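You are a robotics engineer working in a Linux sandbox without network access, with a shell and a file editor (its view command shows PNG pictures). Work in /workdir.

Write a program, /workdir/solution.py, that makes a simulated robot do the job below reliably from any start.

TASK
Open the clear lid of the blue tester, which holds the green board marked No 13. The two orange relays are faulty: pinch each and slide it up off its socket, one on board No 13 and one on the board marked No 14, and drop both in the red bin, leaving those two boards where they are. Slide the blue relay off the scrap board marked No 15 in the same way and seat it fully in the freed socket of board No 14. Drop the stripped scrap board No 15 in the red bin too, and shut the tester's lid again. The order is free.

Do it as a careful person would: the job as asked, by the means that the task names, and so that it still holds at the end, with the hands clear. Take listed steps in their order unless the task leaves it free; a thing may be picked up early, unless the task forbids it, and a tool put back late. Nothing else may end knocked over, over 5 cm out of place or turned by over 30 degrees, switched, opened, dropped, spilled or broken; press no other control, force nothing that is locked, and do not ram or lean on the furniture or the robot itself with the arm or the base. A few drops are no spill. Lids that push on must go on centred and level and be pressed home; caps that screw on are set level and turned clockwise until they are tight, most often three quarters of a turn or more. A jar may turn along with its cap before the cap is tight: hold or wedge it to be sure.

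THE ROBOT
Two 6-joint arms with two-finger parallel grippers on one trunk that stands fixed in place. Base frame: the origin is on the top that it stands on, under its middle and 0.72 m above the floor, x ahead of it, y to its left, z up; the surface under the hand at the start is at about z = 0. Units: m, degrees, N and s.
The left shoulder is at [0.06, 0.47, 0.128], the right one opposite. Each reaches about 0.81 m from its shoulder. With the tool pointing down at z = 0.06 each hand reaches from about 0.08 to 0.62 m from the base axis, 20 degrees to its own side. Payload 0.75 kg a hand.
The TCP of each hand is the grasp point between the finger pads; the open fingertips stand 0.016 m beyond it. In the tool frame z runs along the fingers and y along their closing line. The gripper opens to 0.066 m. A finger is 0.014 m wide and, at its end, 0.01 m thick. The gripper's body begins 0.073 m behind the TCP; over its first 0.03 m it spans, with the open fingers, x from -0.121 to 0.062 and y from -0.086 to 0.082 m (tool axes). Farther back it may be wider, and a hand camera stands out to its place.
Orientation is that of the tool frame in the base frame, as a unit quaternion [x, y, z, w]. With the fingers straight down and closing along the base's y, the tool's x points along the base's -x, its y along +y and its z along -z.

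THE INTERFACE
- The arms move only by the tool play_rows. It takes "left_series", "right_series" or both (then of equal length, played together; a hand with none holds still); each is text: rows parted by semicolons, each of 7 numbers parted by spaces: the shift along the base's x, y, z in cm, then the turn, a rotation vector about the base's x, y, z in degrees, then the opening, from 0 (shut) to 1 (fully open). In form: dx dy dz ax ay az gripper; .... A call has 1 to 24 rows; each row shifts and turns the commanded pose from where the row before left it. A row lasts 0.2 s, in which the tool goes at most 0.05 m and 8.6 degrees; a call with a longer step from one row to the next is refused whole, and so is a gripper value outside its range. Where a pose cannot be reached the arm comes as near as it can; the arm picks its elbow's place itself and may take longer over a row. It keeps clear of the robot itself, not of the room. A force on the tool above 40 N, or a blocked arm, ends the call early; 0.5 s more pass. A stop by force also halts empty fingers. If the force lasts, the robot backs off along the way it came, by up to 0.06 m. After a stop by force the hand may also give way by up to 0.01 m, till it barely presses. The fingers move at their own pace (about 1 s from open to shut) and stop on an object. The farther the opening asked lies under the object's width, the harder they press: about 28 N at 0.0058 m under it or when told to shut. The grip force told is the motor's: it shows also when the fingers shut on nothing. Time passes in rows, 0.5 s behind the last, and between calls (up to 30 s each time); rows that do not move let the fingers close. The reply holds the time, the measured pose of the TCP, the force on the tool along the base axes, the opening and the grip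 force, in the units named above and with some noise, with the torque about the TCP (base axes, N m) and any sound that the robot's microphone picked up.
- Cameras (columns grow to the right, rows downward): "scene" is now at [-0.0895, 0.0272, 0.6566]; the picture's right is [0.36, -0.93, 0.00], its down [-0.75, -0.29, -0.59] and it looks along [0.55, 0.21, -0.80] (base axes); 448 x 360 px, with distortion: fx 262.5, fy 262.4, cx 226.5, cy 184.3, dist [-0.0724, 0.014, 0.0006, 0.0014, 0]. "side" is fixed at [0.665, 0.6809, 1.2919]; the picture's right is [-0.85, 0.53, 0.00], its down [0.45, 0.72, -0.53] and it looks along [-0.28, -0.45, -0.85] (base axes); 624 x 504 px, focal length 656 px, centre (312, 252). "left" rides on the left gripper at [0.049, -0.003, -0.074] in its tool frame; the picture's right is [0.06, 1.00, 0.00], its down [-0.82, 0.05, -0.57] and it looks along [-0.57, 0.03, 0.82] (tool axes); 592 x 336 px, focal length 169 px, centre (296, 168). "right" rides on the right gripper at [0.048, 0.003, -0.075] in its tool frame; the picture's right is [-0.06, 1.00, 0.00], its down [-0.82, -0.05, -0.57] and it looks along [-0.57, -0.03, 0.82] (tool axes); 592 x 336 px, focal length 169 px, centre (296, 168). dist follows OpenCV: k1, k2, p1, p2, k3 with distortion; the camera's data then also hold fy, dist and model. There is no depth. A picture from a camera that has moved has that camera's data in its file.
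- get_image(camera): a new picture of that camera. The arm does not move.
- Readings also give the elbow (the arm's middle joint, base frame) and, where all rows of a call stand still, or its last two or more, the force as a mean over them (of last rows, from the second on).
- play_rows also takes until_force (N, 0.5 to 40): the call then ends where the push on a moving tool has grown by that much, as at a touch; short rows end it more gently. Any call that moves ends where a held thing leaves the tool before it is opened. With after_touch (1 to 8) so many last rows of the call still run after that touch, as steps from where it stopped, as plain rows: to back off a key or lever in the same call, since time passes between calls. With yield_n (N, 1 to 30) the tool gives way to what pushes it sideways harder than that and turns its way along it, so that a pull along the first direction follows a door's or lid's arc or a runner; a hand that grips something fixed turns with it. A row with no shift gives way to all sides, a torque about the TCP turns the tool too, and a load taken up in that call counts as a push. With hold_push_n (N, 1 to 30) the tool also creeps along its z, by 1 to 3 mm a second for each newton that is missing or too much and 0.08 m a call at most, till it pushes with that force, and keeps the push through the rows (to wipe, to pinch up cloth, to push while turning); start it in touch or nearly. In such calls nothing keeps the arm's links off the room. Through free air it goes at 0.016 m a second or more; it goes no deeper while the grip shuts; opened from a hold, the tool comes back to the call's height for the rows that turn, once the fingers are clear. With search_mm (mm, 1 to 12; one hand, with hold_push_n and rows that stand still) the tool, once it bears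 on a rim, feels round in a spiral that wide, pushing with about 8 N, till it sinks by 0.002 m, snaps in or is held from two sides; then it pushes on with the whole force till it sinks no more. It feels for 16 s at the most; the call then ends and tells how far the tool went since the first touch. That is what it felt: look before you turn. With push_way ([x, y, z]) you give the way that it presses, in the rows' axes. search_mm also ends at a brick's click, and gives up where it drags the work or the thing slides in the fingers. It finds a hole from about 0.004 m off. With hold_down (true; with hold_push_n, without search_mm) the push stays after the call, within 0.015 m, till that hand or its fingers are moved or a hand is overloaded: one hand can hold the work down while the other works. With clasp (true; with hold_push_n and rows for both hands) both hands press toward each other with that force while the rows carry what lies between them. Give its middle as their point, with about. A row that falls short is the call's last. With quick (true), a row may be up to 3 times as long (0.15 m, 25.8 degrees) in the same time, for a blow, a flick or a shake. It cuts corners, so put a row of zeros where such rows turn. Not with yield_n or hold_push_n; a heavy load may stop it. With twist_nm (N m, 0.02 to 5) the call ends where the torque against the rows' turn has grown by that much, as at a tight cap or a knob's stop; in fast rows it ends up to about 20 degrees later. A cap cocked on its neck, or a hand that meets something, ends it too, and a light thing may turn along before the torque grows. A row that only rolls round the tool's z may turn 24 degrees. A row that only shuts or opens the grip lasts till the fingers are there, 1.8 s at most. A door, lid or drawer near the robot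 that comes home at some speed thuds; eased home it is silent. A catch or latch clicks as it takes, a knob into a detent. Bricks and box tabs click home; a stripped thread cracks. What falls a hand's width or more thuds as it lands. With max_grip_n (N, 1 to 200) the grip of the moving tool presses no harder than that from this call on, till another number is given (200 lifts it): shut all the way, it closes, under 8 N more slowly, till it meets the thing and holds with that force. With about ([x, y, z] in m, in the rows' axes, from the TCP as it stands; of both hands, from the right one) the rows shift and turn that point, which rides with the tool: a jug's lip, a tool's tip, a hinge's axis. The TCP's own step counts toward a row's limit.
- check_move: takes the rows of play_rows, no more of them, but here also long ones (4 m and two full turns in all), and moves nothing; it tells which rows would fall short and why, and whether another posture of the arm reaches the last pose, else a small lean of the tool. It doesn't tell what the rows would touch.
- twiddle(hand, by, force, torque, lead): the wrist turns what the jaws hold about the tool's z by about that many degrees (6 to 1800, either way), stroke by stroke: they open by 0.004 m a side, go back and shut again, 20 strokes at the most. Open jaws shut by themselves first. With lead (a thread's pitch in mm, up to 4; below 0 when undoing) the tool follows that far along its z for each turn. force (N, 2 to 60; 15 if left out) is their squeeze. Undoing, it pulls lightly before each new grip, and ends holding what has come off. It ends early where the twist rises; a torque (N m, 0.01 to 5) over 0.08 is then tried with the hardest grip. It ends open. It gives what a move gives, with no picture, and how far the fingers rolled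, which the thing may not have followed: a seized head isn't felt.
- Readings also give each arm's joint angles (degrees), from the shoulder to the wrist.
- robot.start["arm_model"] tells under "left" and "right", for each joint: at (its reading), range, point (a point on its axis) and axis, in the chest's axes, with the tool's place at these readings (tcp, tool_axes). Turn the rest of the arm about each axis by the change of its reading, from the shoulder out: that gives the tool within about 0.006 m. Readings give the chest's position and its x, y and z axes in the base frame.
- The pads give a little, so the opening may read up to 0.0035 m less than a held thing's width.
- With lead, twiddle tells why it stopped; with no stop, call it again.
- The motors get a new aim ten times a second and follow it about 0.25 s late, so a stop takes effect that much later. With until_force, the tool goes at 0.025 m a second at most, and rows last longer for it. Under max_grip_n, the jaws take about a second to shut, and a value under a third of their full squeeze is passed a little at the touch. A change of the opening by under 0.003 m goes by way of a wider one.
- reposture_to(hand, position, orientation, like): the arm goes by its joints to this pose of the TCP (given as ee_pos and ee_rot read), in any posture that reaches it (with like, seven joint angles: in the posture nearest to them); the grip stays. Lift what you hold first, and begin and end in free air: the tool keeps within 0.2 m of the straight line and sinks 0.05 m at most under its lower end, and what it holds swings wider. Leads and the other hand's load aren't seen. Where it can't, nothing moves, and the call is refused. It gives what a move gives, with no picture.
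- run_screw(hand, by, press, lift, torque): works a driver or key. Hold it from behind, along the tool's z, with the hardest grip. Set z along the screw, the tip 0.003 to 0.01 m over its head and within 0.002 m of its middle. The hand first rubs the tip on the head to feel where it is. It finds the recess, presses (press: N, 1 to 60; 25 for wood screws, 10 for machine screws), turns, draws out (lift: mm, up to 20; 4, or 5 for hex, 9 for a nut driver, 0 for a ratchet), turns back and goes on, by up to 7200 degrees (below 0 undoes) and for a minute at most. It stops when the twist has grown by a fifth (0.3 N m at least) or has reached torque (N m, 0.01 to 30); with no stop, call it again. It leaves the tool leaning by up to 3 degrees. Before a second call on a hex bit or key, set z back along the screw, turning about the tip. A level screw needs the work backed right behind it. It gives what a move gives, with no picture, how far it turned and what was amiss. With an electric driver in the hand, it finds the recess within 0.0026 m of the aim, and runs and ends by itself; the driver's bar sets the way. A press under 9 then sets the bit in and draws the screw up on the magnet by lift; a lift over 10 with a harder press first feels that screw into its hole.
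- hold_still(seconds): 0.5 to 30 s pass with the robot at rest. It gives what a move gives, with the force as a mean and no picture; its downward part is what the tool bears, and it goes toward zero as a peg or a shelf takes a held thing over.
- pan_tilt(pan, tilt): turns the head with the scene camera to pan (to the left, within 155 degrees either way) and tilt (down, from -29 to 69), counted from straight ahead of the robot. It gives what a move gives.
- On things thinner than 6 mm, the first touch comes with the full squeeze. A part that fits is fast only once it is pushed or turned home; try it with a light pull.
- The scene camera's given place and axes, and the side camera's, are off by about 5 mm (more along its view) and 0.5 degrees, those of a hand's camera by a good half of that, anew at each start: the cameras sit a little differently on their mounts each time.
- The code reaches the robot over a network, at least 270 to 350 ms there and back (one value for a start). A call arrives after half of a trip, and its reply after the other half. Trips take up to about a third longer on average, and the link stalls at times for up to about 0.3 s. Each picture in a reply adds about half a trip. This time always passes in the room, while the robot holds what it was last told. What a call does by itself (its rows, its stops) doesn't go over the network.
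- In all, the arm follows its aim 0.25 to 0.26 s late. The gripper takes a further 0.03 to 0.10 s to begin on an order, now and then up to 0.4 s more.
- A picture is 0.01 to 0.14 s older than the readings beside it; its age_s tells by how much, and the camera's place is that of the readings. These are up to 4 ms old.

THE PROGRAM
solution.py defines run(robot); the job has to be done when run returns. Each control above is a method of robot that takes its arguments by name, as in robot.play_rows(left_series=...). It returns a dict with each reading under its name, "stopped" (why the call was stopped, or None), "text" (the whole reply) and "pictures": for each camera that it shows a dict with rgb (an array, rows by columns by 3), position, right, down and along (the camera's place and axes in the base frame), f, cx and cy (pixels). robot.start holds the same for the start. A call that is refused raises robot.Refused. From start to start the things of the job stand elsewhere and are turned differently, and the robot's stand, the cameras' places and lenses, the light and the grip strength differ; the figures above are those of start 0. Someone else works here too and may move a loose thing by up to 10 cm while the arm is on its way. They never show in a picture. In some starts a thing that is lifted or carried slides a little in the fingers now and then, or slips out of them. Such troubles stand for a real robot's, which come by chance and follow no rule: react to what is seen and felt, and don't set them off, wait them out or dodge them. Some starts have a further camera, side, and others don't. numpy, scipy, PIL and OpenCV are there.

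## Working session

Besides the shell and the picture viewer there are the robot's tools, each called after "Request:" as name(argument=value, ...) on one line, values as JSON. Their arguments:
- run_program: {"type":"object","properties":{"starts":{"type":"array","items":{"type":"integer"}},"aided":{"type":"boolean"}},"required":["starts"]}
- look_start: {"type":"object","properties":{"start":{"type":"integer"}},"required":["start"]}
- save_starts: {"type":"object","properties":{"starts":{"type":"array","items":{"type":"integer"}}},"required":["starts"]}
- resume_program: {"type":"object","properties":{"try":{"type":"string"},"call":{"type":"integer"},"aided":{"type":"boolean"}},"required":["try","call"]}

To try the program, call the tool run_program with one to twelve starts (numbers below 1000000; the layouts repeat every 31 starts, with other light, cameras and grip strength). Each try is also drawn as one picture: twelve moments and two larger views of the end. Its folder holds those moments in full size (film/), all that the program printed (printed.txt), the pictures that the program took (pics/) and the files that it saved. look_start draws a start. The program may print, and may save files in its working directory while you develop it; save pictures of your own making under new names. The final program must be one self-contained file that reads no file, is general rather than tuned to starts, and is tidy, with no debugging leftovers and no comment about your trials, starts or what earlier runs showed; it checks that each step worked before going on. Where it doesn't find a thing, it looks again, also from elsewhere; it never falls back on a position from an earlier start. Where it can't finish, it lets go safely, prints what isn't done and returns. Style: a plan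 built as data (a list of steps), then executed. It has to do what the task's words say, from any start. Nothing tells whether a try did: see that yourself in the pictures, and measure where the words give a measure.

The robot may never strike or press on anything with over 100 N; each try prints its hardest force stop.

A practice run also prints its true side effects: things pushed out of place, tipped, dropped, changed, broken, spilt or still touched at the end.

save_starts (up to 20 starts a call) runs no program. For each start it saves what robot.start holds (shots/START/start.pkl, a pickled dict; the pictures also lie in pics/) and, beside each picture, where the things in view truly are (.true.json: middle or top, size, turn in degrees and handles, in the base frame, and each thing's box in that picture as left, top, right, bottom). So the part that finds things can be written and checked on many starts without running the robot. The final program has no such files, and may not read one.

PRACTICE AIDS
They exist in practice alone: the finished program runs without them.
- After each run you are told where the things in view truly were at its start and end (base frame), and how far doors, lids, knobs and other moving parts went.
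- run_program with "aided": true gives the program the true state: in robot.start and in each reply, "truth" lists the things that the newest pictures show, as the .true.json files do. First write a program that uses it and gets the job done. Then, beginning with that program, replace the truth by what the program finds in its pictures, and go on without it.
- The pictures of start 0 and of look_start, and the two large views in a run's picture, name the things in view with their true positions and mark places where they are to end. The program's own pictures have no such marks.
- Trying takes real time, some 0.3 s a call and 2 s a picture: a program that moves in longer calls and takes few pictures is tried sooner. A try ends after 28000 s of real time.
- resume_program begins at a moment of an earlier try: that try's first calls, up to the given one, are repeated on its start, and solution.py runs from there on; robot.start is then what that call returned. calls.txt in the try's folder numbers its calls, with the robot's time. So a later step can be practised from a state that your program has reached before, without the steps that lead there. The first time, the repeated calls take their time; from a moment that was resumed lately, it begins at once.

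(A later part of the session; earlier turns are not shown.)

```bash
cd /workdir && cat src/d_job.py
```

```text
# ---------------------------------------------------------------- what is known of the bench

HALF_TURN = frame(turn=(0, 0, 180))


def tipped_grips(thing, grips, spin, best_lean=0):
    """Grips in a thing's frame, each also leaned and turned half round; those near this spin and lean first."""
    wanted = pointing((0, 0, 0), spin=spin)[:3, 0]
    found = []
    for (rank, grip), lean, twin in itertools.product(enumerate(grips), (0, -15, 15, -27, 27, -38), (0, 180)):
        leaned = frame((-0.01 * np.sin(np.radians(lean)), 0, 0), (0, lean, 0))
        grip = grip @ frame(turn=(0, 0, twin)) @ leaned @ frame((-PAD_MIDDLE, 0, 0))
        found.append((20 * rank + abs(lean - best_lean) - 40 * ((thing @ grip)[:3, 0] @ wanted), grip))
    return [grip for _, grip in sorted(found, key=lambda item: item[0])]


def relay_grips(relay, axes=(1, 2, 0), best_lean=0):
    """Grips from above on a relay that close along those of these axes that lie nearly level."""
    grips = []
    for closing in relay[:3, list(axes)].T:
        if abs(closing[2]) < 0.5:
            across = np.cross(closing, (0, 0, -1)) / np.hypot(*closing[:2])
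            grip = relay.copy()
            grip[:3, :3] = np.column_stack([across, closing, np.cross(across, closing)])
            grips.append(backed(inv(relay) @ grip, np.abs(grip[:3, 2] @ relay[:3, :3]) @ RELAY_HALF - 0.002))
    return tipped_grips(relay, grips, 0, best_lean)


def bar_grip(tester, angle):
    place = placed(inv(tester) @ lid_pose(tester, angle), (0, 0, 0))
    return backed(tester @ pointing(place, lean=-15 + 22 * angle / LID_OPEN, spin=90), 0.004)


class Bench:
    """Where things are, and the ways of finding that out."""

    def __init__(self, robot):
        self.robot, self.arm = robot, Arm(robot)
        self.mount = inv(self.arm.read) @ View(robot.start["pictures"]["left"]).camera
        self.boards, self.lid = {}, 0.0
        self.sockets = {13: "orange", 14: "orange", 15: "blue"}
        self.bin, self.bin_from_head, self.bin_pixels = None, None, None
        self.label = None
        # The carried thing's pose in the tool's frame, and its box.
        self.hold, self.load = None, None

    def seat(self, number):
        return self.boards[number] @ frame(RELAY_SEAT)

    def blocks(self):
        """All that the hand must keep clear of."""
        blocks = [(np.eye(4), BENCH_BOX), (self.bin, BIN_BOX)]
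        blocks += itertools.product(self.boards.values(), [BOARD_BOX, *CAPACITOR_BOXES])
        blocks += [(self.seat(number), RELAY_BOX) for number in self.sockets]
        blocks += [(self.boards[13], box) for box in TESTER_BOXES]
        return blocks + [(lid_pose(self.boards[13], self.lid), box) for box in LID_BOXES]

    def cleared(self, tool, body):
        """A pose of the tool, raised until these points in its frame are clear of everything."""
        blocks = self.blocks()
        poses = (self.arm.eased(moved(tool, (0, 0, lift))) for lift in np.arange(0, 0.3, 0.005))
        return next((pose for pose in poses if not crowding(placed(pose, body), blocks)), self.arm.raised(tool))

    def in_bin(self, pose):
        place = placed(inv(self.bin), pose[:3, 3])
        return (np.abs(place) < (*BIN_HALF, 0.09)).all()

    def hand_view(self):
        view = View(self.robot.get_image(camera="left")["pictures"]["left"])
        view.camera = self.arm.tool @ self.mount
        return view

    def head_view(self):
        return View(self.robot.get_image(camera="scene")["pictures"]["scene"])

    def look_around(self, likely):
        """Views of the hand camera: from above the places that likely(head's view) gives, then all over."""
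        self.arm.glide(self.arm.raised(self.arm.tool))
        for x, y in [*likely(self.head_view()), *LOOKOUTS]:
            self.arm.travel(pointing((np.clip(x + 0.01, 0.18, 0.36), y, 0.21)))
            yield self.hand_view()

    def note_board(self, number, view, pose):
        """Notes a board's pose. Those that stay put lie level, so they also correct the arm's readings."""
        if number != 15:
            tcp = self.arm.tool[:3, 3]
            fix = frame(tcp, np.degrees(np.cross(pose[:3, 2], (0, 0, 1)))) @ frame(-tcp)
            rise = (CRADLE_HEIGHT if number == 13 else 0) - (fix @ pose)[2, 3]
            self.arm.tilt, self.arm.rise = fix[:3, :3] @ self.arm.tilt, self.arm.rise + rise
            view.camera, pose = (moved(fix, (0, 0, rise)) @ seen for seen in (view.camera, pose))
        self.boards[number] = pose

    def socket_holds(self, view, board):
        """The colour of the relay in a board's socket, or None."""
        mask = silhouette(view, RELAY, board @ frame(RELAY_SEAT)) > 0
        for colour in ("orange", "blue"):
            if (tint(view.rgb[mask], colour) > 0).sum() > 0.25 * mask.sum():
                return colour
        return None

    def identify(self, view, pose, sought):
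        """A board's number, by the tester that holds it, else by its relay, else by its place."""
        if abs(pose[2, 3] - CRADLE_HEIGHT) < 0.025 and apart(pose, self.boards.get(13, pose))[0] < 0.12:
            return 13
        holds = self.socket_holds(view, pose)
        by_relay = [number for number in (14, 15) if holds and self.sockets.get(number) == holds]
        by_place = [number for number, known in self.boards.items() if np.less(apart(pose, known), (0.03, 12)).all()]
        return (by_relay + by_place + [sought if sought in self.boards and sought != 13 else None])[0]

    def search(self, number):
        """Looks for a board anew."""
        def likely(view):
            others = [pose[:2, 3] for other, pose in self.boards.items() if other != number]
            return [place for place in green_places(view, 0.02) if all(norm(place - other) > 0.06 for other in others)]

        for view in self.look_around(likely):
            for z in (0, CRADLE_HEIGHT):
                for place in green_places(view, z):
                    if norm(place - self.arm.tool[:2, 3]) < 0.12:
                        pose = fit_board(view, frame((*place, z)), reach=0.045, turn=180)
                        found = None if pose is None else self.identify(view, pose, number)
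                        if found:
                            self.note_board(found, view, pose)
                        if found == number:
                            return
        raise Setback(f"board No {number} was not found")

    def sight(self, number):
        """Measures a board from where the hand is; gives the view."""
        view = self.hand_view()
        pose = fit_board(view, self.boards[number])
        if pose is None:
            self.search(number)
            raise Setback(f"board No {number} did not show where it was last seen")
        self.note_board(number, view, pose)
        return view

    def see_lid(self):
        """Measures the lid's angle, and leaves the hand before its handle."""
        for _ in range(3):
            self.arm.travel(backed(bar_grip(self.boards[13], self.lid), 0.06))
            angle, expected = fit_lid(self.sight(13), self.boards[13], self.lid), self.lid
            if angle is not None:
                self.lid = angle
                if abs(angle - expected) < 10:
                    return
            self.arm.glide(self.above_lid())
            angle = fit_lid(self.sight(13), self.boards[13], self.lid)
            self.lid = self.lid if angle is None else angle
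        raise Setback("the lid's handle was not found")

    def above_lid(self):
        return pointing(placed(self.boards[13], (-0.03, 0, 0.235)), spin=90)

    def behind_hand(self, view):
        """The pixels that the fingers and what they carry may hide."""
        shape = self.arm.fingers(self.arm.opening / JAW_SPAN)
        if self.hold is not None:
            shape.append(placed(self.hold, lattice(self.load)))
        return grown(silhouette(view, shape, self.arm.tool), 5)

    def watch_bin(self):
        """Tells whether the bin looks moved to the head camera, and finds it anew if so."""
        def reddish(view):
            return np.maximum(tint(view.rgb, "red"), tint(view.rgb, "orange")) > 0

        view = self.head_view()
        if self.bin is not None:
            near = grown(silhouette(view, BIN, self.bin_from_head), 10) & ~self.behind_hand(view)
            if binary_erosion(near & (reddish(view) != self.bin_pixels), np.ones((3, 3))).sum() < 40:
                return False
        pose = find_bin(view)
        for pan in (0, -25, 20):
            if pose is None:
                self.arm.travel(pointing(ASIDE))
                self.robot.pan_tilt(pan=pan, tilt=55)
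                view = self.head_view()
                pose = find_bin(view)
        if pose is None:
            raise Setback("the red bin was not found")
        self.bin = pose if self.bin is None else self.bin @ inv(self.bin_from_head) @ pose
        self.bin_from_head, self.bin_pixels = pose, reddish(view)
        return True

    def along_bin(self, place):
        """A pose in the bin's frame, turned so that its x points away from the robot."""
        return self.bin @ (np.eye(4) if self.bin[0, 0] > 0 else HALF_TURN) @ frame(place)

    def see_bin(self):
        """Measures the bin with the hand camera above it; gives the view."""
        view = self.hand_view()
        score = np.where(self.behind_hand(view), np.nan, coloured(view, "red"))
        pose, share = fit_outline(view, score, BIN, self.bin, (0.02, 0.02, 0.003, 0.7, 0.7, 4), (36, 20, 10, 4, 2))
        if share > 0.5:
            self.bin = frame((*pose[:2, 3], 0), (0, 0, heading(pose)))
        return view

    def area_in_bin(self, colour):
        """How much of the bin's floor shows this colour, in square metres."""
        step, covered = 0.002, False
        for x in (-0.03, -0.1):
            self.arm.travel(self.along_bin((x, 0.03, 0)) @ pointing((0, 0, 0.2), spin=-90))
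            image, _ = self.see_bin().flat(self.bin @ frame((0, 0, 0.02)), BIN_HALF, step)
            covered |= tint(image, colour) > 0
        return covered.sum() * step ** 2

    def astray(self, view, colour):
        """A score that is 1 where this colour shows, but not in the bin nor in a socket known to hold it."""
        score = coloured(view, colour)
        score[silhouette(view, BIN_MOUTH, self.bin) > 0] = 0
        for number in self.sockets:
            if self.sockets[number] == colour:
                score[silhouette(view, [1.3 * RELAY[0]], self.seat(number)) > 0] = 0
        return solid(score)

    def rested(self, view, relay, colour):
        """A relay's pose, slid along the line of sight until it lies on the bench or (if orange) the tester."""
        low, high = TESTER_BOXES[0]
        place = placed(inv(self.boards[13]), relay[:3, 3])
        on_tester = colour == "orange" and (np.less(low, place) & np.less(place, high))[:2].all()
        gap = placed(relay, RELAY[0])[:, 2].min() - CRADLE_HEIGHT * on_tester
        sight = relay[:3, 3] - view.camera[:3, 3]
        return moved(relay, sight / sight[2] * (np.clip(gap, -0.003, 0.008) - gap))

    def loose_relays(self, view, colour, slack):
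        """The poses of the relays that seem to lie outside the bin, with at most this slack in their distance."""
        for seen in find_relays(view, self.astray(view, colour)):
            relay = self.rested(view, seen, colour)
            if apart(relay, seen)[0] < slack and not self.in_bin(relay):
                yield relay

    def view_from_above(self, thing, height):
        above = self.cleared(pointing(thing[:3, 3] + (-0.005, 0, height)), self.arm.body(1.0))
        self.arm.travel(above, height=0 if apart(above, self.arm.tool)[0] < 0.05 else TRAVEL_HEIGHT)
        return self.hand_view()

    def find_stray(self, colour):
        """The pose of a relay that lies loose, or None."""
        def likely(view):
            here = self.arm.tool[:2, 3]
            places = [view.on_level(middle, 0.04)[:2] for _, middle in patches(self.astray(view, colour), 25)]
            places = sorted((place for place in places if (np.abs(place - WORK_MIDDLE) < WORK_HALF).all()),
                            key=lambda place: norm(place - here))
            return [here, *places[:3]]

        self.arm.grip(1.0)
        for view in self.look_around(likely):
            tried = []
            for relay in self.loose_relays(view, colour, 0.04):
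                if all(apart(relay, other)[0] > 0.04 for other in tried):
                    tried.append(relay)
                    for pose in self.loose_relays(self.view_from_above(relay, 0.11), colour, 0.015):
                        return pose
        return None

    def blue_relay(self, view, guess):
        """The blue relay's exact pose if it shows its label about there, either way round, or None."""
        outlined, _ = fit_outline(view, coloured(view, "blue"), RELAY, guess,
                                  (0.008, 0.003, 0.008, 2, 5, 2), (16, 10, 5, 2.5))
        for start, twin in itertools.product((guess, outlined), (np.eye(4), HALF_TURN)):
            pose = fit_label(view, self.label, start @ twin)
            if pose is not None:
                return pose
        return None


# ---------------------------------------------------------------- the steps

class Job(Bench):
    """Each step goes on from whatever state it finds, so it can be run again after a setback."""

    def __init__(self, robot):
        super().__init__(robot)
        self.binned, self.upset = 0.0, False

    # ---- handling

    def pick(self, pose, grips, half, locate, box):
        """Lifts a thing by a part of this half size, with the clearest of these grips.

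        locate(last pose) measures the thing on the way, and box is the room that it takes up.
        """
        arm, blocks = self.arm, self.blocks()

        def width(grip):
            return 2 * np.abs(grip[:3, 1]) @ half

        def jaws(grip):
            return min(1.0, (width(grip) + 0.024) / JAW_SPAN)

        def cramped(grip):
            sweep = np.vstack([arm.body(jaws(grip)) - (0, 0, back) for back in (0, 0.03, 0.06)])
            return round(crowding(placed(pose @ grip, sweep), blocks) / 0.005)

        for _ in range(3):
            grip = next((grip for grip in sorted(grips, key=cramped)[:16]
                         if not arm.strain(*arm.way_to(backed(pose @ grip, 0.06)), pose @ grip)), None)
            if grip is None or cramped(grip) > 8:
                raise Setback("there is no room or reach for a grip")
            arm.travel(backed(pose @ grip, 0.06))
            arm.grip(jaws(grip))
            for distance in (0.025, 0):
                pose, last, blocks = locate(pose), pose, self.blocks()
                if not np.less(apart(pose, last), (0.025, 25)).all():
                    break
                arm.settle(backed(pose @ grip, distance), within=0.003 if distance else 0.0015)
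            else:
                break
        else:
            raise Setback("the thing does not stay where it was seen")
        for distance in (0.003, 0.006, 0.02):
            arm.grip(0.0)
            if arm.opening < width(grip) + 0.003:
                break
            arm.grip(jaws(grip))
            arm.settle(backed(pose @ grip, distance))
        else:
            raise Setback("the fingers close on more than they should")
        self.hold, self.load = inv(arm.tool) @ pose, box
        start = arm.tool
        for height in (0.004, 0.009, LIFT):
            arm.glide(moved(start, (0, 0, height)), step=0.003)

    def laden_body(self, sag=0.0):
        """Points of the gripper and of what it carries, in the tool's frame."""
        load = placed(self.hold, lattice(self.load)) + (0, 0, sag)
        return np.vstack([self.arm.body(self.arm.opening / JAW_SPAN), load])

    def carry(self, goal):
        """Takes the carried thing to a pose of the tool, low over the bench and over what stands on it."""
        arm, body = self.arm, self.laden_body(SAG)
        way = [moved(tool, (0, 0, CARRY_HEIGHT - tool[2, 3])) for tool in (arm.tool, *arm.way_to(goal, 0)[1:])]
        way = [way[0], *between(way, 0.02)]
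        lifts = np.array([self.cleared(tool, body)[2, 3] - CARRY_HEIGHT for tool in way])
        ramps = 0.025 * (np.abs(np.arange(len(way)) - np.arange(len(way))[:, None]) - 1).clip(0)
        way = [arm.eased(moved(tool, (0, 0, lift))) for tool, lift in zip(way, (lifts - ramps).max(1))]
        way.append(arm.eased(goal))
        arm.glide(*(arm.way_to(goal) if arm.strain(*way) else way))

    def set_down(self, tool):
        """Puts the carried thing on the nearest spot with room to grip it again, the tool turned like this one."""
        arm, blocks = self.arm, self.blocks()[1:]
        tool = moved(tool, -tool[:3, 3])
        tool[2, 3] = -placed(tool @ self.hold, lattice(self.load))[:, 2].min()
        room = np.vstack([placed(tool, self.laden_body()), placed(tool, arm.body(1.0)), lattice(ELBOW_ROOM),
                          placed(pointing((0.01, 0, 0.03), lean=15), arm.body(1.0))])
        spot = min(SPOTS, key=lambda spot: 50 * crowding(room + spot, blocks) + norm(spot - arm.tool[:3, 3]))
        self.carry(moved(tool, spot + (0, 0, 0.02)))
        arm.glide(moved(tool, spot), step=0.004, free=False)
        self.let_go()
        arm.glide(backed(arm.tool, 0.05), step=0.015)

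    def carry_over_bin(self, aim):
        self.watch_bin()
        self.carry(aim())
        if self.watch_bin():
            self.carry(aim())

    def let_go(self, room=0.016):
        self.hold = None
        self.arm.grip(min(1.0, (self.arm.opening + room) / JAW_SPAN))

    def regroup(self):
        """Gets clear after a setback, keeping hold of what is still carried."""
        if self.hold is None or self.arm.empty:
            self.let_go(0.024)
        self.arm.glide(self.arm.eased(backed(self.arm.tool, 0.06 if self.hold is None else 0.02)),
                       step=0.015, free=False)

    # ---- relays

    def pull_relay(self, number):
        """Pinches a board's relay and slides it up off its socket."""
        colour = self.sockets[number]

        def locate(_):
            view = self.sight(number)
            if self.socket_holds(view, self.boards[number]) != colour:
                del self.sockets[number]
                raise Setback(f"no {colour} relay shows on board No {number}")
            if colour == "blue":
                self.label = label_of(view, self.seat(number))
            return self.seat(number)

        try:
            self.pick(self.seat(number), relay_grips(self.seat(number), axes=[1]), RELAY_HALF, locate, RELAY_BOX)
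        finally:
            if self.arm.jaws == 0:
                del self.sockets[number]
        board = fit_board(self.hand_view(), self.boards[number])
        if board is None or apart(board, self.boards[number])[0] > 0.008:
            self.arm.glide(moved(self.arm.tool, (0, 0, -LIFT)), step=0.003, free=False)
            self.let_go()
            raise Setback(f"board No {number} does not show in its place under the lifted relay")

    def pick_stray(self, relay, grips, colour):
        """Picks up a relay that lies loose at about this pose."""
        def locate(last):
            view = self.hand_view()
            score = self.astray(view, colour)
            seen, _ = fit_outline(view, score, RELAY, last, (0.01, 0.01, 0.01, 2, 2, 2), (16, 10, 5, 2.5, 2))
            if overlap(view, score, RELAY, seen) < 0.7:
                raise Setback(f"the {colour} relay is no longer where it was seen")
            return self.rested(view, seen, colour)

        self.pick(relay, grips, RELAY_HALF, locate, RELAY_BOX)

    def fetch_blue_relay(self, target):
        """Picks up the fallen blue relay, rolling it over on the bench until its label is on top."""
        arm = self.arm
        for _ in range(8):
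            relay = self.find_stray("blue")
            if relay is None:
                raise Impasse("the blue relay was not found")
            relay = max((relay @ frame(turn=(roll, 0, 0)) for roll in range(0, 360, 90)), key=lambda pose: pose[2, 2])
            upright = self.blue_relay(self.view_from_above(relay, 0.065), relay)
            if upright is None:
                self.pick_stray(relay, relay_grips(relay, axes=[0] if tilt_of(relay) < 35 else [1, 2], best_lean=15),
                                "blue")
                self.set_down(pointing((0, 0, 0), lean=-48))
                continue
            self.pick_stray(upright, relay_grips(upright, axes=[1]), "blue")
            above = self.seat(target) @ frame((0, 0, 0.012)) @ inv(self.hold)
            if not arm.strain(*arm.way_to(above)) and not crowding(placed(above, arm.body(0.5)), self.blocks()):
                return
            self.set_down(inv(self.hold))
        raise Impasse("the blue relay could not be set upright")

    # ---- steps

    def survey(self):
        self.arm.grip(1.0)
        for number in (14, 15, 13):
            if number not in self.boards:
                self.search(number)
        view = self.hand_view()
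        brightness = np.maximum(view.rgb, self.robot.start["pictures"]["left"]["rgb"]).max(-1)
        mount = fit_mount(view, self.arm.tool, brightness)
        if mount is None:
            raise Setback("the fingers were not made out")
        self.mount = mount
        self.watch_bin()

    def swing_lid(self, goal):
        arm = self.arm
        arm.travel(self.above_lid())
        arm.grip(0.36)
        self.see_lid()
        tester = self.boards[13]
        arm.settle(bar_grip(tester, self.lid), within=0.002)
        arm.grip(0.0, force=15)
        end = goal if goal else -1.5
        arm.glide(*(bar_grip(tester, angle) for angle in np.linspace(self.lid, end + np.sign(self.lid - end) * 6, 24)))
        arm.glide(bar_grip(tester, end), step=0.002, free=False)
        arm.grip(0.36)
        self.lid = goal
        arm.glide(arm.eased(backed(bar_grip(tester, goal), 0.06)), step=0.015)
        self.see_lid()
        arm.glide(self.above_lid())
        if abs(self.lid - goal) > (5 if goal else 1.5):
            raise Setback(f"the lid stands at {self.lid:.0f} degrees")

    def scrap_relay(self, number):
        arm, spot = self.arm, 0.015 if self.binned else -0.045

        def over(z):
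            return self.along_bin((spot, 0, 0)) @ pointing((0, 0, z))

        if number in self.sockets:
            if number == 13 and self.lid < LID_OPEN - 10:
                raise Impasse("the lid is not open")
            self.pull_relay(number)
        elif self.hold is None:
            stray = self.find_stray("orange")
            if stray is None and not self.gained_relay():
                raise Impasse("the relay shows neither in the bin nor on the bench")
            if stray is None:
                return
            self.pick_stray(stray, relay_grips(stray), "orange")
        self.carry_over_bin(lambda: over(TRAVEL_HEIGHT))
        self.see_bin()
        arm.glide(arm.eased(over(0.11)), step=0.02)
        self.let_go(0.012)
        if not self.gained_relay():
            raise Setback("the relay does not show in the bin")

    def gained_relay(self):
        """Whether the bin holds more orange than when this was last so."""
        area = self.area_in_bin("orange")
        gained = area > self.binned + 0.0005
        if gained:
            self.binned = area
        return gained

    def is_seated(self, number):
        """Whether the blue relay sits fully in a board's socket."""
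        above = self.seat(number) @ pointing((0, 0, 0.06))
        self.sockets.pop(number, None)
        self.arm.travel(above, height=0.08 if apart(above, self.arm.tool)[0] < 0.04 else TRAVEL_HEIGHT)
        relay = self.blue_relay(self.sight(number), self.seat(number))
        if relay is not None and (np.abs(self.foot(number, relay)) < (0.004, 0.004, 0.0028)).all():
            self.sockets[number] = "blue"
        return number in self.sockets

    def foot(self, number, relay):
        """By how much each corner of a relay's foot is off its place in a board's socket."""
        return placed(inv(self.seat(number)) @ relay, RELAY_FOOT) - RELAY_FOOT

    def move_relay(self, source, target):
        arm = self.arm
        if self.sockets.get(target) == "orange":
            raise Impasse(f"the socket of board No {target} is not free")
        if source in self.sockets:
            self.pull_relay(source)
        elif self.hold is None:
            if self.is_seated(target):
                return
            self.fetch_blue_relay(target)

        def over(gap, against=0):
            return self.seat(target) @ frame(np.subtract((0, 0, gap), against)) @ inv(self.hold)

        self.carry(over(0.03))
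        lined_up, drift = False, np.zeros(3)
        for _ in range(40):
            relay = self.blue_relay(self.sight(target), arm.tool @ self.hold)
            if relay is None:
                raise Setback("the blue relay's label does not show")
            self.hold = inv(arm.tool) @ relay
            foot = self.foot(target, relay)
            off, high = np.abs(foot[:, :2]).max(), foot[:, 2].max()
            if off < 0.0025 and high < SOCKET_DEPTH - 0.0012:
                break
            if lined_up:
                drift[:2] = np.clip(drift[:2] + 0.4 * foot[:, :2].mean(0), -0.0015, 0.0015)
            lined_up = off < 0.0008 and high < SOCKET_DEPTH + 0.004
            if lined_up:
                arm.glide(over(0.003, drift), step=0.003, free=False)
            else:
                arm.glide(over(0.0083), step=0.003)
        else:
            raise Setback("the blue relay does not go into the socket")
        arm.glide(over(-0.003), step=0.002, free=False)
        arm.glide(arm.tool, free=False)
        self.let_go(0.02)
        arm.glide(backed(arm.tool, 0.03), step=0.008)
        if not self.is_seated(target):
            raise Setback("the blue relay is not seated")

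    def scrap_board(self, number):
        arm = self.arm
        if number in self.sockets:
            raise Impasse(f"board No {number} is not stripped")

        def locate(_):
            self.sight(number)
            return self.boards[number]

        def over(z, aside=0.0):
            board = self.along_bin((-0.01, 0, z)) @ frame(turn=(0, 0, turn))
            return board @ frame((-aside * np.sign(inv(self.hold)[0, 3]), 0, 0)) @ inv(self.hold)

        if self.hold is None:
            if self.load is BOARD_BOX and self.area_in_bin("green") > 0.005:
                return
            self.search(number)
            board = self.boards[number]
            if self.in_bin(board):
                return
            grips = tipped_grips(board, [pointing(place, spin=90) for place in CAPACITORS], 90)
            self.pick(board, grips, CAPACITOR_HALF, locate, BOARD_BOX)
        turn = -90 if (inv(self.hold)[:3, 0] @ (0, 1, 0)) < 0 else 90
        self.carry_over_bin(lambda: over(0.17, aside=0.012))
        board = fit_board(self.see_bin(), arm.tool @ self.hold)
        if board is not None:
            self.hold = inv(arm.tool) @ board
        arm.settle(arm.eased(over(0.15)), within=0.003, step=0.02)
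        arm.glide(arm.eased(over(0.09)), step=0.01)
        self.let_go(0.008)
        if self.area_in_bin("green") < 0.005:
            raise Setback(f"board No {number} does not show in the bin")

    def withdraw(self):
        self.arm.travel(pointing(ASIDE))

    def empty_hand(self):
        if self.hold is not None:
            self.set_down(frame(turn=(0, 0, heading(self.arm.tool @ self.hold))) @ inv(self.hold))

    def perform(self, step, *arguments):
        """Runs a step, and again after a setback; tells whether it was done."""
        for _ in range(TRIES):
            try:
                if self.upset:
                    self.regroup()
                self.upset = False
                self.arm.anchor(anew=True)
                step(self, *arguments)
                return True
            except (Setback, self.robot.Refused, np.linalg.LinAlgError) as setback:
                print(f"  setback: {setback}")
                self.upset = True
                if isinstance(setback, Impasse):
                    break
        return False


# What is to be done, the step that does it, and whether all later steps depend on it.
PLAN = [
    ("find the boards and the bin", (Job.survey,), True),
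    ("open the tester's lid", (Job.swing_lid, LID_OPEN), False),
    ("drop the relay of board No 13 in the bin", (Job.scrap_relay, 13), False),
    ("shut the tester's lid", (Job.swing_lid, 0), False),
    ("drop the relay of board No 14 in the bin", (Job.scrap_relay, 14), False),
    ("seat the blue relay on board No 14", (Job.move_relay, 15, 14), False),
    ("drop board No 15 in the bin", (Job.scrap_board, 15), False),
    ("see that the blue relay is still seated", (Job.move_relay, 15, 14), False),
    ("take the hand clear", (Job.withdraw,), False),
]


def run(robot):
    job, undone = Job(robot), []
    for index, (name, step, vital) in enumerate(PLAN):
        print(name)
        if not job.perform(*step):
            job.perform(Job.empty_hand)
            undone += [later for later, _, _ in PLAN[index:]] if vital else [name]
            if vital:
                break
    print("Not done: " + "; ".join(undone) if undone else "All done.")
```

```bash
cd /workdir && cat src/b_vision.py; cat src/z_dev.py src/z_drop.py; cat tools/tr.sh tools/bd.sh tools/build.sh
```

```text
# ---------------------------------------------------------------- geometry

inv = np.linalg.inv
norm = np.linalg.norm


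def frame(shift=(0, 0, 0), turn=(0, 0, 0)):
    """The pose with this shift and this rotation vector."""
    pose = np.eye(4)
    pose[:3, :3] = cv2.Rodrigues(np.radians(np.array(turn, float)))[0]
    pose[:3, 3] = shift
    return pose


def placed(pose, points):
    return np.asarray(points) @ pose[:3, :3].T + pose[:3, 3]


def turn_of(pose):
    return Rotation.from_matrix(pose[:3, :3]).as_rotvec(degrees=True)


def heading(pose):
    return np.degrees(np.arctan2(pose[1, 0], pose[0, 0]))


def moved(pose, shift):
    """The pose shifted along the base's axes."""
    return frame(shift) @ pose


def pointing(place, lean=0, spin=0):
    """A tool pose with the fingers down; lean tips the wrist toward +x and spin turns the jaws from y."""
    return frame(place, (0, lean, 0)) @ frame(turn=(0, 0, spin)) @ frame(turn=(0, 180, 0))


def backed(tool, distance):
    return tool @ frame((0, 0, -distance))


def tilt_of(pose):
    return np.degrees(np.arccos(np.clip(pose[2, 2], -1, 1)))


def at_height(points, z):
    return np.column_stack([points, np.full(len(points), z)])


def apart(pose, other):
    """The distance and the angle between two poses."""
    return norm((pose - other)[:3, 3]), norm(turn_of(pose @ inv(other)))


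def between(poses, step):
    """Poses at most a step apart on the straight way through these, without the first."""
    for here, goal in zip(poses, poses[1:]):
        shift, turn = (goal - here)[:3, 3], turn_of(goal @ inv(here))
        count = int(max(norm(shift) / step, norm(turn) / min(8, 200 * step))) + 1
        for share in np.arange(1, count + 1) / count:
            yield frame(here[:3, 3] + share * shift, share * turn) @ moved(here, -here[:3, 3])


def lattice(*boxes):
    """Points that fill these boxes."""
    sides = [[np.linspace(low, high, int((high - low) / 0.013) + 2) for low, high in zip(*box)] for box in boxes]
    return np.array([point for side in sides for point in itertools.product(*side)])


def crowding(points, blocks):
    """By how much these points fall short of the margin, summed over blocks: (pose, box)."""
    total = 0.0
    for pose, (low, high) in blocks:
        local = placed(inv(pose), points)
        total += max(0.0, MARGIN - np.maximum(low - local, local - high).max(1).min())
    return total


# ---------------------------------------------------------------- vision

def blur(image, sigma):
    return cv2.GaussianBlur(image, (0, 0), sigma)


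def tint(rgb, colour):
    """How strongly each pixel has this colour, whatever its brightness: above 0 where it has."""
    r, g, b = np.moveaxis(rgb, -1, 0)
    excess = {"green": np.minimum(g - r, 2.5 * (g - b)) - 0.08 * g,
              "red": r - np.maximum(g, b) - 3 * np.abs(g - b) - 0.15 * r,
              "orange": np.minimum(np.maximum(0.48 * r - b, 0.71 * r - g), 3 * np.minimum(r - g, g - b) - 0.33 * r),
              "blue": b - g - 0.22 * b}[colour]
    return excess / (rgb.max(-1) + 20)


class View:
    """A picture, freed of its colour cast, together with the pose of the camera that took it."""

    def __init__(self, picture):
        rgb = picture["rgb"].astype(np.float32)
        greys = rgb[(np.ptp(rgb, axis=-1) < 0.35 * rgb.max(-1)) & (rgb.max(-1) < 245)]
        self.rgb = rgb / np.median(greys / greys.mean(1, keepdims=True), 0)
        self.focal = np.array([picture["f"], picture.get("fy", picture["f"])])
        self.centre = np.array([picture["cx"], picture["cy"]]) - 0.5
        self.dist = np.array(picture.get("dist", np.zeros(5)), float)
        axes = np.column_stack([picture["right"], picture["down"], picture["along"]])
        self.camera = frame(picture["position"], Rotation.from_matrix(axes).as_rotvec(degrees=True))

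    def project(self, points):
        """The pixels (column, row) at which these points show."""
        local = placed(inv(self.camera), points)
        x, y = np.moveaxis(local[..., :2] / np.maximum(local[..., 2:], 1e-3), -1, 0)
        if self.dist.any():
            k1, k2, p1, p2, k3 = self.dist
            r = np.minimum(x * x + y * y, 2.5)
            gain = 1 + r * (k1 + r * (k2 + r * k3))
            x, y = (x * gain + 2 * p1 * x * y + p2 * (r + 2 * x * x),
                    y * gain + 2 * p2 * x * y + p1 * (r + 2 * y * y))
        return np.stack([x, y], -1) * self.focal + self.centre

    def on_level(self, pixel, z):
        """The point at height z that shows at this pixel."""
        lens = np.array([[self.focal[0], 0, self.centre[0]], [0, self.focal[1], self.centre[1]], [0, 0, 1]])
        ray = cv2.undistortPoints(np.array([[pixel]], float), lens, self.dist)
        ray = self.camera[:3, :3] @ np.append(ray, 1)
        return self.camera[:3, 3] + ray * (z - self.camera[2, 3]) / min(ray[2], -1e-3)

    def flat(self, plane, half, step):
        """The picture redrawn on a plane's xy, and the place in that plane of each cell."""
        cells = np.stack(np.meshgrid(*(np.arange(-h, h, step) for h in half), [0.0], indexing="ij"), -1)[:, :, 0]
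        pixels = self.project(placed(plane, cells)).clip(-9, 9999).astype(np.float32)
        return cv2.remap(self.rgb, pixels, None, cv2.INTER_CUBIC).clip(0, 255), cells[..., :2]


def sample(image, pixels):
    return map_coordinates(image, [pixels[..., 1], pixels[..., 0]], float, order=1, cval=np.nan)


def adjust(pose, misfit, spread, scale, first):
    """The pose that makes most of misfit(pose) small, held to the first guess by spread (m, degrees)."""
    def trial(x):
        return first @ frame(*(x * spread).reshape(2, 3))

    offset = inv(first) @ pose
    x = np.r_[offset[:3, 3], turn_of(offset)] / spread
    for _ in range(5):
        error = misfit(trial(x)) / scale
        slope = np.array([misfit(trial(x + 1e-3 * axis)) / scale - error for axis in np.eye(6)]) / 1e-3
        weighted = slope / (1 + error ** 2)
        x -= np.linalg.solve(weighted @ slope.T + np.eye(6), weighted @ error + x)
    return trial(x)


def bright_spots(image, cells, size):
    """Where round bright spots of this radius lie on green, strongest first."""
    step = cells[0, 1, 1] - cells[0, 0, 1]
    s = blur(image[..., 0], 0.7 * size / step) - blur(image[..., 0], 1.6 * size / step)
    around = blur(image, 4 * size / step)
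    peak = (s == cv2.dilate(s, np.ones((7, 7)))) & (s > 1.5) & (around[..., 1] > around[..., 0] + 8)
    i, j = np.nonzero(np.pad(peak[1:-1, 1:-1], 1))
    gi, gj = (s[i + 1, j] - s[i - 1, j]) / 2, (s[i, j + 1] - s[i, j - 1]) / 2
    ii, jj = s[i + 1, j] + s[i - 1, j] - 2 * s[i, j], s[i, j + 1] + s[i, j - 1] - 2 * s[i, j]
    ij = (s[i + 1, j + 1] + s[i - 1, j - 1] - s[i + 1, j - 1] - s[i - 1, j + 1]) / 4
    det = ii * jj - ij ** 2
    spots = cells[i, j] - step * np.column_stack([jj * gi - ij * gj, ii * gj - ij * gi]) / (det[:, None] + 1e-9)
    is_round = det > 0.15 * (ii + jj) ** 2
    return spots[is_round][np.argsort(-s[i, j][is_round])]


def likely_layings(spots, reach, turn):
    """The shifts, turns and scales that lay most of a board's dots on these spots."""
    weight = 1 / np.sqrt(cKDTree(spots).query_ball_point(spots, 0.006, return_length=True))
    edges = np.arange(-reach, reach, 0.0007)
    found = []
    for angle, scale in itertools.product(np.arange(-turn, turn + 1, 2.0), np.arange(0.92, 1.09, 0.027)):
        laid = scale * BOARD_DOTS @ frame(turn=(0, 0, angle))[:2, :2].T
        gaps = (spots[:, None] - laid).reshape(-1, 2)
        bins = ((gaps + reach) / 0.0007).astype(int)
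        inside = (np.abs(gaps) < reach - 0.0007).all(1)
        votes = np.bincount(bins[inside] @ (len(edges), 1), np.repeat(weight, len(laid))[inside], len(edges) ** 2)
        votes = votes.reshape(len(edges), -1).astype(np.float32)
        votes = blur(votes, 1.2) - blur(votes, 5)
        i, j = np.unravel_index(votes.argmax(), votes.shape)
        found.append((votes[i, j], edges[[i, j]] + 0.00035, angle, scale))
    return [laying[1:] for laying in sorted(found, key=lambda laying: -laying[0])[:4]]


def match_marks(view, board, first, groups, radii):
    """Fits the board's marks to the spots seen; gives its pose and the number of marks that agree."""
    for radius in radii:
        points, pixels = [], []
        for marks, seen in groups:
            if len(seen):
                marks = at_height(marks, BOARD_TOP)
                shown = view.project(placed(board, marks))
                size = norm(view.project(placed(board, marks + (0, radius, 0))) - shown, axis=1)
                gap, nearest = cKDTree(seen).query(shown)
                points.append(marks[gap < size])
                pixels.append(seen[nearest[gap < size]])
        points, pixels = np.concatenate(points), np.concatenate(pixels)
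        if len(points) < 8:
            return board, 0
        board = adjust(board, lambda pose: (view.project(placed(pose, points)) - pixels).ravel(),
                       (0.05, 0.05, 0.01, 3, 3, 20), max(0.2, 300 * radius), first)
    return board, int((norm(view.project(placed(board, points)) - pixels, axis=1) < 0.45).sum())


def fit_board(view, guess, reach=0.035, turn=12):
    """A board's pose from the dots and corner pads printed on it, or None."""
    def marks_seen(board, margin):
        top = board @ frame((0, 0, BOARD_TOP))
        image, cells = view.flat(top, BOARD_HALF + margin, 0.0003)
        dots, pads = bright_spots(image, cells, 0.00056)[:450], bright_spots(image, cells, 0.0016)[:60]
        return dots, [(marks, view.project(placed(top, at_height(spots, 0))))
                      for marks, spots in ((BOARD_DOTS, dots), (BOARD_PADS, pads))]

    dots, groups = marks_seen(guess, reach)
    if len(dots) < 20:
        return None
    fits = []
    for shift, angle, scale in likely_layings(dots, reach, turn):
        board = guess @ frame((*shift, 0), (0, 0, angle))
        board[:3, 3] += (view.camera[:3, 3] - board[:3, 3]) * (1 - 1 / scale)
        fits.append(match_marks(view, board, board, groups, (0.002, 0.002, 0.0014, 0.001)))
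    board = max(fits, key=lambda fit: fit[1])[0]
    board, count = match_marks(view, board, board, marks_seen(board, 0.003)[1], (0.001, 0.001, 0.0006))
    return board if count >= 25 else None


def silhouette(view, shape, pose):
    """The pixels that a shape (a list of convex solids) covers."""
    mask = np.zeros(view.rgb.shape[:2], np.uint8)
    for solid in shape:
        pixels = view.project(placed(pose, solid)).clip(-4000, 4000)
        cv2.fillConvexPoly(mask, cv2.convexHull(np.int32(16 * pixels)), 1, shift=4)
    return mask


def outline(view, shape, pose):
    """Points of a shape that lie on its outline in the picture, with the outward direction there."""
    points, normals = [], []
    for solid in shape:
        pixels = view.project(placed(pose, solid))
        ring = cv2.convexHull(pixels.astype(np.float32), returnPoints=False).ravel()
        for a, b in zip(ring, np.roll(ring, -1)):
            along = pixels[b] - pixels[a]
            shares = np.linspace(0.07, 0.93, min(80, int(norm(along) / 2.5)))
            points += [solid[a] + share * (solid[b] - solid[a]) for share in shares]
            normals += [np.array([along[1], -along[0]]) / (norm(along) + 1e-9)] * len(shares)
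    points, normals = np.reshape(points, (-1, 3)), np.reshape(normals, (-1, 2))
    beyond = view.project(placed(pose, points)) + 2.5 * normals
    free = sample(silhouette(view, shape, pose).astype(float), beyond) < 0.1
    return points[free], normals[free]


def fit_outline(view, score, shape, pose, spread, reaches):
    """Lays a shape's outline where score falls from 1 to 0; gives the pose and the share that fits."""
    first, share = pose, 0.0
    for reach in reaches:
        points, normals = outline(view, shape, pose)
        pixels = view.project(placed(pose, points))
        steps = np.arange(-reach - 1.5, reach + 1.6, 0.25)
        profile = sample(score, pixels[:, None] + steps[:, None] * normals[:, None])
        fall, steps = np.nan_to_num(profile[:, :-12] - profile[:, 12:]), steps[6:-6]
        if not len(points) or (fall.max(1) > 0.3).sum() < 12:
            return pose, 0.0
        best = (fall * (1 - 0.4 * np.abs(steps) / reach)).argmax(1)
        height = fall[np.arange(len(best)), best]
        weight = np.maximum(fall - height[:, None] / 2, 0) * (np.abs(steps - steps[best, None]) < 2.5) + 1e-9
        edge = (pixels * normals).sum(1) + weight @ steps / weight.sum(1)

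        def misfit(trial):
            return ((view.project(placed(trial, points)) * normals).sum(1) - edge)[height > 0.3]

        pose = adjust(pose, misfit, spread, max(0.5, reach / 5), first)
        share = (np.abs(misfit(pose)) < 1).sum() / max(20, np.isfinite(profile).all(1).sum())
    return pose, share


def coloured(view, colour):
    """A score that is 1 on this colour and 0 off it."""
    return np.clip(0.5 + tint(view.rgb, colour) / 0.25, 0, 1)


def overlap(view, score, shape, pose, patch=False):
    """How well a shape's silhouette and a patch of colour cover each other, from 0 to 1."""
    mask = silhouette(view, shape, pose) > 0
    return (mask & (score > 0.5)).sum() / max(1, (mask | patch).sum())


def grown(mask, pixels):
    return cv2.dilate(mask.astype(np.uint8), np.ones((2 * pixels + 1,) * 2)) > 0


def patches(score, least):
    """The patches of at least so many pixels where score is high, largest first: (mask, middle)."""
    count, labels, stats, middles = cv2.connectedComponentsWithStats((score > 0.5).astype(np.uint8))
    order = sorted(range(1, count), key=lambda k: -stats[k, cv2.CC_STAT_AREA])
    return [(labels == k, middles[k]) for k in order if stats[k, cv2.CC_STAT_AREA] >= least]


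FLAT = (0.1, 0.1, 1e-5, 1e-3, 1e-3, 40)


def find_bin(view):
    """The red bin's pose from a picture that shows all of it, or None."""
    score = coloured(view, "red")
    for patch, middle in patches(score, 500)[:2]:
        patch = binary_fill_holes(patch)
        guesses = [frame((*view.on_level(middle, 0.06)[:2], 0), (0, 0, yaw)) for yaw in range(0, 360, 30)]
        poses = [fit_outline(view, score, BIN, guess, FLAT, (16, 10, 6, 3, 2))[0] for guess in guesses]
        covers = [overlap(view, np.maximum(score, patch), BIN, pose, patch) for pose in poses]
        if max(covers) > 0.84:
            return poses[int(np.argmax(covers))]
    return None


def solid(score):
    """The score with its nearly convex patches filled out, over a relay's pins and print and to its pale edge."""
    score = cv2.morphologyEx(score, cv2.MORPH_CLOSE, np.ones((5, 5)))
    for patch, _ in patches(score, 100):
        hull = np.zeros(patch.shape, np.uint8)
        cv2.fillConvexPoly(hull, cv2.convexHull(np.argwhere(patch.T)), 1)
        if patch.sum() > 0.65 * hull.sum():
            score = np.maximum(score, hull)
    return (score + cv2.dilate(score, np.ones((3, 3)))) / 2


def find_relays(view, score):
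    """The poses of relays that show whole where score is high, however they lie; the likeliest first."""
    lyings = [frame(turn=(0, 0, yaw)) @ frame(turn=(0, pitch, 0)) for yaw, pitch in
              ((0, 0), (30, 0), (60, 0), (90, 0), (120, 0), (150, 0), (0, 90), (45, 90))]
    fits = []
    for (patch, middle), lying in itertools.product(patches(score, 150)[:10], lyings):
        place = view.on_level(middle, 0.03)
        size = silhouette(view, RELAY, moved(lying, place)).sum() / patch.sum()
        place += (place - view.camera[:3, 3]) * (np.sqrt(size) - 1)
        if -0.07 < place[2] < 0.14 and (np.abs(place[:2] - WORK_MIDDLE) < WORK_HALF).all():
            pose, share = fit_outline(view, score, RELAY, moved(lying, place), (0.02, 0.02, 0.02, 5, 5, 15),
                                      (10, 6, 4, 2, 2))
            cover = overlap(view, score, RELAY, pose, patch)
            if cover > 0.78:
                fits.append((cover + 0.1 * share - 0.1 * norm(pose[2, :3] - lying[2, :3]), pose))
    return [pose for _, pose in sorted(fits, key=lambda fit: -fit[0])]


def label_of(view, relay):
    """The white print on top of a blue relay, as it shows if the relay has this pose."""
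    pixels = view.project(placed(relay, RELAY_LABEL))
    return np.nan_to_num(sample(view.rgb[..., 0], pixels) / (sample(view.rgb[..., 2], pixels) + 15))


def fit_label(view, label, guess):
    """The blue relay's pose from its print as seen before, or None."""
    def strokes(image, sigma):
        detail = blur(image, sigma) - blur(image, 3 * sigma + 2)
        return detail[::2, ::2].ravel() / (detail.std() + 1e-6)

    pose = guess
    for sigma in (4, 4, 2, 1):
        wanted = strokes(label, sigma)
        pose = adjust(pose, lambda trial: strokes(label_of(view, trial), sigma) - wanted,
                      (0.005, 0.003, 0.005, 3, 10, 3), 1.0, guess)
    return pose if (strokes(label_of(view, pose), 1) * wanted).mean() > 0.7 else None


def green_places(view, z):
    """Where boards seem to lie at height z, clearest first."""
    step = 0.005
    image, cells = view.flat(frame((*WORK_MIDDLE, z)), WORK_HALF, step)
    green = blur((tint(image, "green") > 0).astype(np.float32), 0.035 / step)
    peaks = (green == cv2.dilate(green, np.ones((17, 17)))) & (green > 0.2)
    return cells[peaks][np.argsort(-green[peaks])] + WORK_MIDDLE


def lid_pose(tester, angle):
    """The frame of the lid's handle bar when the lid stands at this angle."""
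    return tester @ frame(HINGE, (0, angle, 0)) @ frame(BAR - HINGE)


def fit_lid(view, tester, expected):
    """The lid's angle, from where its dark handle shows (first sought near the angle expected), or None."""
    light = np.log(view.rgb.max(-1) + 10)
    along = np.linspace(-1, 1, 21)[:, None] * (0, BAR_HALF, 0)
    angles, contrasts = np.arange(-2, 88, 0.5), []
    for angle in angles:
        bar = placed(lid_pose(tester, angle), along)
        side = np.cross(bar[0] - bar[-1], bar - view.camera[:3, 3])
        side /= norm(side, axis=1, keepdims=True)
        left, right, *core = (sample(light, view.project(bar + side * shift))
                              for shift in (-0.0058, 0.0058, -0.0025, 0, 0.0025))
        contrasts.append(np.nan_to_num(np.minimum(left, right) - np.mean(core, 0)).clip(-0.3, 0.8).mean())
    for reach in (10, 90):
        near = np.where(np.abs(angles - expected) < reach, contrasts, 0)
        if near.max() > 0.24:
            return angles[near.argmax()]
    return None


def fit_mount(view, tool, brightness):
    """Where the hand camera truly sits on the tool, from the outline of the open fingers, or None."""
    darkness = 1 - np.clip((brightness - 50) / 90, 0, 1)
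    seen, share = fit_outline(view, darkness, OPEN_FINGERS, tool, (0.005, 0.005, 0.004, 0.01, 0.01, 0.01),
                              (14, 8, 4, 2, 2))
    return inv(seen) @ view.camera if share > 0.45 else None


import builtins
np.set_printoptions(precision=1, suppress=True, linewidth=200)
_F=open('trace.txt','w')
class LOG: time=0; n=0; count=0; share=0
def T(*a): builtins.print(f"#{LOG.n} t{LOG.time:.0f}",*a,file=_F,flush=True)
def print(*a):
    T('==',*a)
    if ('setback' in a[0] and 'test' != a[0][-4:]) or 'done' in a[0]: builtins.print(f"#{LOG.n}",a[0][:110])
def P(p): return 'None' if p is None else f"{p[:3,3]*1000}{turn_of(p)}"
def D(p,q): return 'None' if p is None else f"{(p-q)[:3,3]*1000}{turn_of(p@inv(q))}"
def wrap(owner,name,after):
    f=owner[name] if isinstance(owner,dict) else getattr(owner,name)
    def g(*a,**k):
        r=f(*a,**k); after(r,*a,**k); return r
    owner.__setitem__(name,g) if isinstance(owner,dict) else setattr(owner,name,g)
G=globals()
wrap(Arm,'glide',lambda r,s,*t,**k:T(' to',t[-1][:3,3]*1000,'lean %.0f'%(180-tilt_of(t[-1])),'err',D(s.tool,t[-1]),'op %.1f'%(s.opening*1000)))
wrap(G,'match_marks',lambda r,*a:setattr(LOG,'count',r[1]))
wrap(G,'fit_outline',lambda r,*a:setattr(LOG,'share',r[1]))
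wrap(G,'fit_board',lambda r,v,g,**k:T('    board',LOG.count,D(r,g) if not k else P(r)))
wrap(G,'fit_lid',lambda r,*a:T('    lid',r))
wrap(G,'fit_mount',lambda r,*a:T('    mount',P(r),LOG.share))
wrap(G,'fit_label',lambda r,v,l,g:T('    label',D(r,g)))
wrap(Bench,'watch_bin',lambda r,s:T('    watch_bin',r,'%.2f'%LOG.share,P(s.bin)))
wrap(Bench,'see_bin',lambda r,s:T('    see_bin','%.2f'%(LOG.share),P(s.bin)))
wrap(Bench,'area_in_bin',lambda r,s,c:T('    area %.4f'%r))
wrap(Bench,'find_stray',lambda r,s,c:T('    stray',P(r)))
wrap(Job,'foot',lambda r,*a:T('    foot',r.mean(0)*1000,'off %.1f high %.1f'%(np.abs(r[:,:2]).max()*1000,r[:,2].max()*1000)))
wrap(G,'overlap',lambda r,*a:len(a)==4 and T('    present %.2f'%r))
class Proxy:
    def __init__(s, robot): s.r=robot; s.start=robot.start; s.Refused=robot.Refused
    def __getattr__(s, name):
        def call(**kw):
            r=getattr(s.r,name)(**kw); LOG.n+=1; LOG.time=r.get('time',LOG.time)
            extra=[l for l in r['text'].split('\n') if not l.startswith(('stops so','left_','right_','chest','head','time','left joints'))]
            if name!='get_image' and extra: T("TEXT",extra)
            if name=='get_image' and r.get('truth'): T('      truth',' '.join(f"{t['name'][:5]}{t['centre']}{t.get('yaw',t.get('now'))}/{t.get('tilt','')}" for t in r['truth'] if t['name'] in('relay','circuit board') and t['centre'][1]>-0.18))
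            return r
        return call
_run=run
def run(robot): _run(Proxy(robot))

# deliberate releases, for testing the recovery
MODE='@MODE@'
if MODE=='blue': TRIES=14; PLAN=[p for p in PLAN if 'lid' not in p[0] and 'No 13' not in p[0] and 'board No 15' not in p[0]]
if MODE=='board': TRIES=14; PLAN=[p for p in PLAN if 'find' in p[0] or 'drop board' in p[0]]; _sv=Job.survey
if MODE=='orange': TRIES=14; PLAN=PLAN[:5]
_carry=Job.carry
class DR: left={}; rng=None
def truth(job,name):
    t=job.robot.get_image(camera='scene').get('truth') or []
    return ' '.join(f"{x['centre']}{x.get('yaw')}/{x.get('tilt','')}" for x in t if x['name']==name and -0.2<x['centre'][1] and x['centre'][1:] not in([0.422,0.069],[0.472,0.069],[0.522,0.069]) and not (name!='relay' and x['centre'][2]==0.062))
def carry(job,goal):
    import sys
    caller=sys._getframe(1).f_code.co_name; arm=job.arm
    if DR.rng is None: DR.rng=np.random.default_rng(int(abs(job.bin[0,3])*1e7)+@SEED@)
    r=DR.rng
    key=(caller,job.load is BOARD_BOX,job.binned>0)
    left=DR.left.setdefault(key,{'all':1,'orange':2*(caller=='carry_over_bin'),'blue':2*(caller=='move_relay'),'board':3*key[1]}[MODE])
    if not left or caller=='set_down': return _carry(job,goal)
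    f=r.uniform(0,1)
    if MODE=='blue':
        p=job.seat(14)[:3,3]+(0.16*f,r.uniform(-0.01,0.02),r.uniform(0.035,0.06))
        arm.travel(pointing(p,lean=r.uniform(-40,25),spin=r.uniform(-60,60)),0.12)
    else:
        if caller=='carry_over_bin': f*=0.8
        g=arm.glide; arm.glide=lambda *w:g(*w[:1+int(f*len(w))])
        try: _carry(job,goal)
        finally: del arm.glide
    DR.left[key]-=1; job.let_go(0.008); job.robot.hold_still(seconds=1)
    builtins.print(f"#{LOG.n} REL {f:.2f} z{arm.tool[2,3]:.2f}",truth(job,'circuit board' if key[1] else 'relay'))
    raise Setback('test')
Job.carry=carry
if MODE=='board':
    def strip(job):
        job.pull_relay(15); job.carry_over_bin(lambda: job.along_bin((0,0,0))@pointing((0,0,0.19))); job.let_go(0.012)
    PLAN.insert(1,('strip',(strip,),True))
#!/bin/bash
# tr.sh run from to [all]
f=/workdir/runs/$1/trace.txt
pat="TEXT\|truth\| to \["; [ "$4" = m ] && pat="truth"; [ "$4" = t ] && pat="TEXT\| to \["; [ "$4" = a ] && pat="zzzz"
awk -v a=${2:-0} -v b=${3:-9999} '{n=substr($1,2)+0; if(n>=a&&n<=b)print}' $f | grep -v "$pat" | cut -c1-${W:-170}
#!/bin/bash
cd /workdir; tools/build.sh src/z_dev.py; sed "s/@MODE@/$1/; s/@SEED@/${2:-0}/" src/z_drop.py >> solution.py
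#!/bin/bash
cd /workdir; cat src/[a-y]_*.py > solution.py; cp solution.py tools/sol.py
if [ -n "$1" ]; then cat "$1" >> solution.py; fi
```

```bash
cd /workdir && ls runs | tail -12; ls runs/022_start3; cat runs/022_start3/printed.txt | head -40; grep -n "no way" runs/022_start3/trace.txt | head -3
```

```text
020_start58
020_start7
021_start10
021_start58
022_start10
022_start11
022_start13
022_start3
022_start4
022_start58
022_start8
022_start9
calls.txt
film
film.png
pics
printed.txt
solution.py
trace.txt
#58 REL 0.13 z0.06 [0.315, 0.014, 0.019]-96.0/0 [0.292, 0.263, 0.016]180.0/4
#88 REL 0.15 z0.07 [0.315, 0.014, 0.019]-96.0/0 [0.298, 0.265, 0.018]165.0/90
#117   setback: the arm fell short of its aim
#117   setback: it found no way there; nothing moved
#117   setback: it found no way there; nothing moved
#117   setback: it found no way there; nothing moved
#117   setback: it found no way there; nothing moved
#117   setback: it found no way there; nothing moved
#117   setback: it found no way there; nothing moved
#117   setback: it found no way there; nothing moved
#117   setback: it found no way there; nothing moved
#117   setback: it found no way there; nothing moved
#117   setback: it found no way there; nothing moved
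#117   setback: it found no way there; nothing moved
#117   setback: it found no way there; nothing moved
#117   setback: it found no way there; nothing moved
#117   setback: it found no way there; nothing moved
#117   setback: it found no way there; nothing moved
#117   setback: it found no way there; nothing moved
#117   setback: it found no way there; nothing moved
#117   setback: it found no way there; nothing moved
#117   setback: it found no way there; nothing moved
#117   setback: it found no way there; nothing moved
#117   setback: it found no way there; nothing moved
#117   setback: it found no way there; nothing moved
#117   setback: it found no way there; nothing moved
#117   setback: it found no way there; nothing moved
#117   setback: it found no way there; nothing moved
#117   setback: it found no way there; nothing moved
#117   setback: it found no way there; nothing moved
#117   setback: it found no way there; nothing moved
#117   setback: it found no way there; nothing moved
#117   setback: it found no way there; nothing moved
#117   setback: it found no way there; nothing moved
#117   setback: it found no way there; nothing moved
#117   setback: it found no way there; nothing moved
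#117   setback: it found no way there; nothing moved
#117   setback: it found no way there; nothing moved
#117   setback: it found no way there; nothing moved
#117   setback: it found no way there; nothing moved
140:#117 t272 ==   setback: it found no way there; nothing moved
141:#117 t272 ==   setback: it found no way there; nothing moved
142:#117 t272 ==   setback: it found no way there; nothing moved
```

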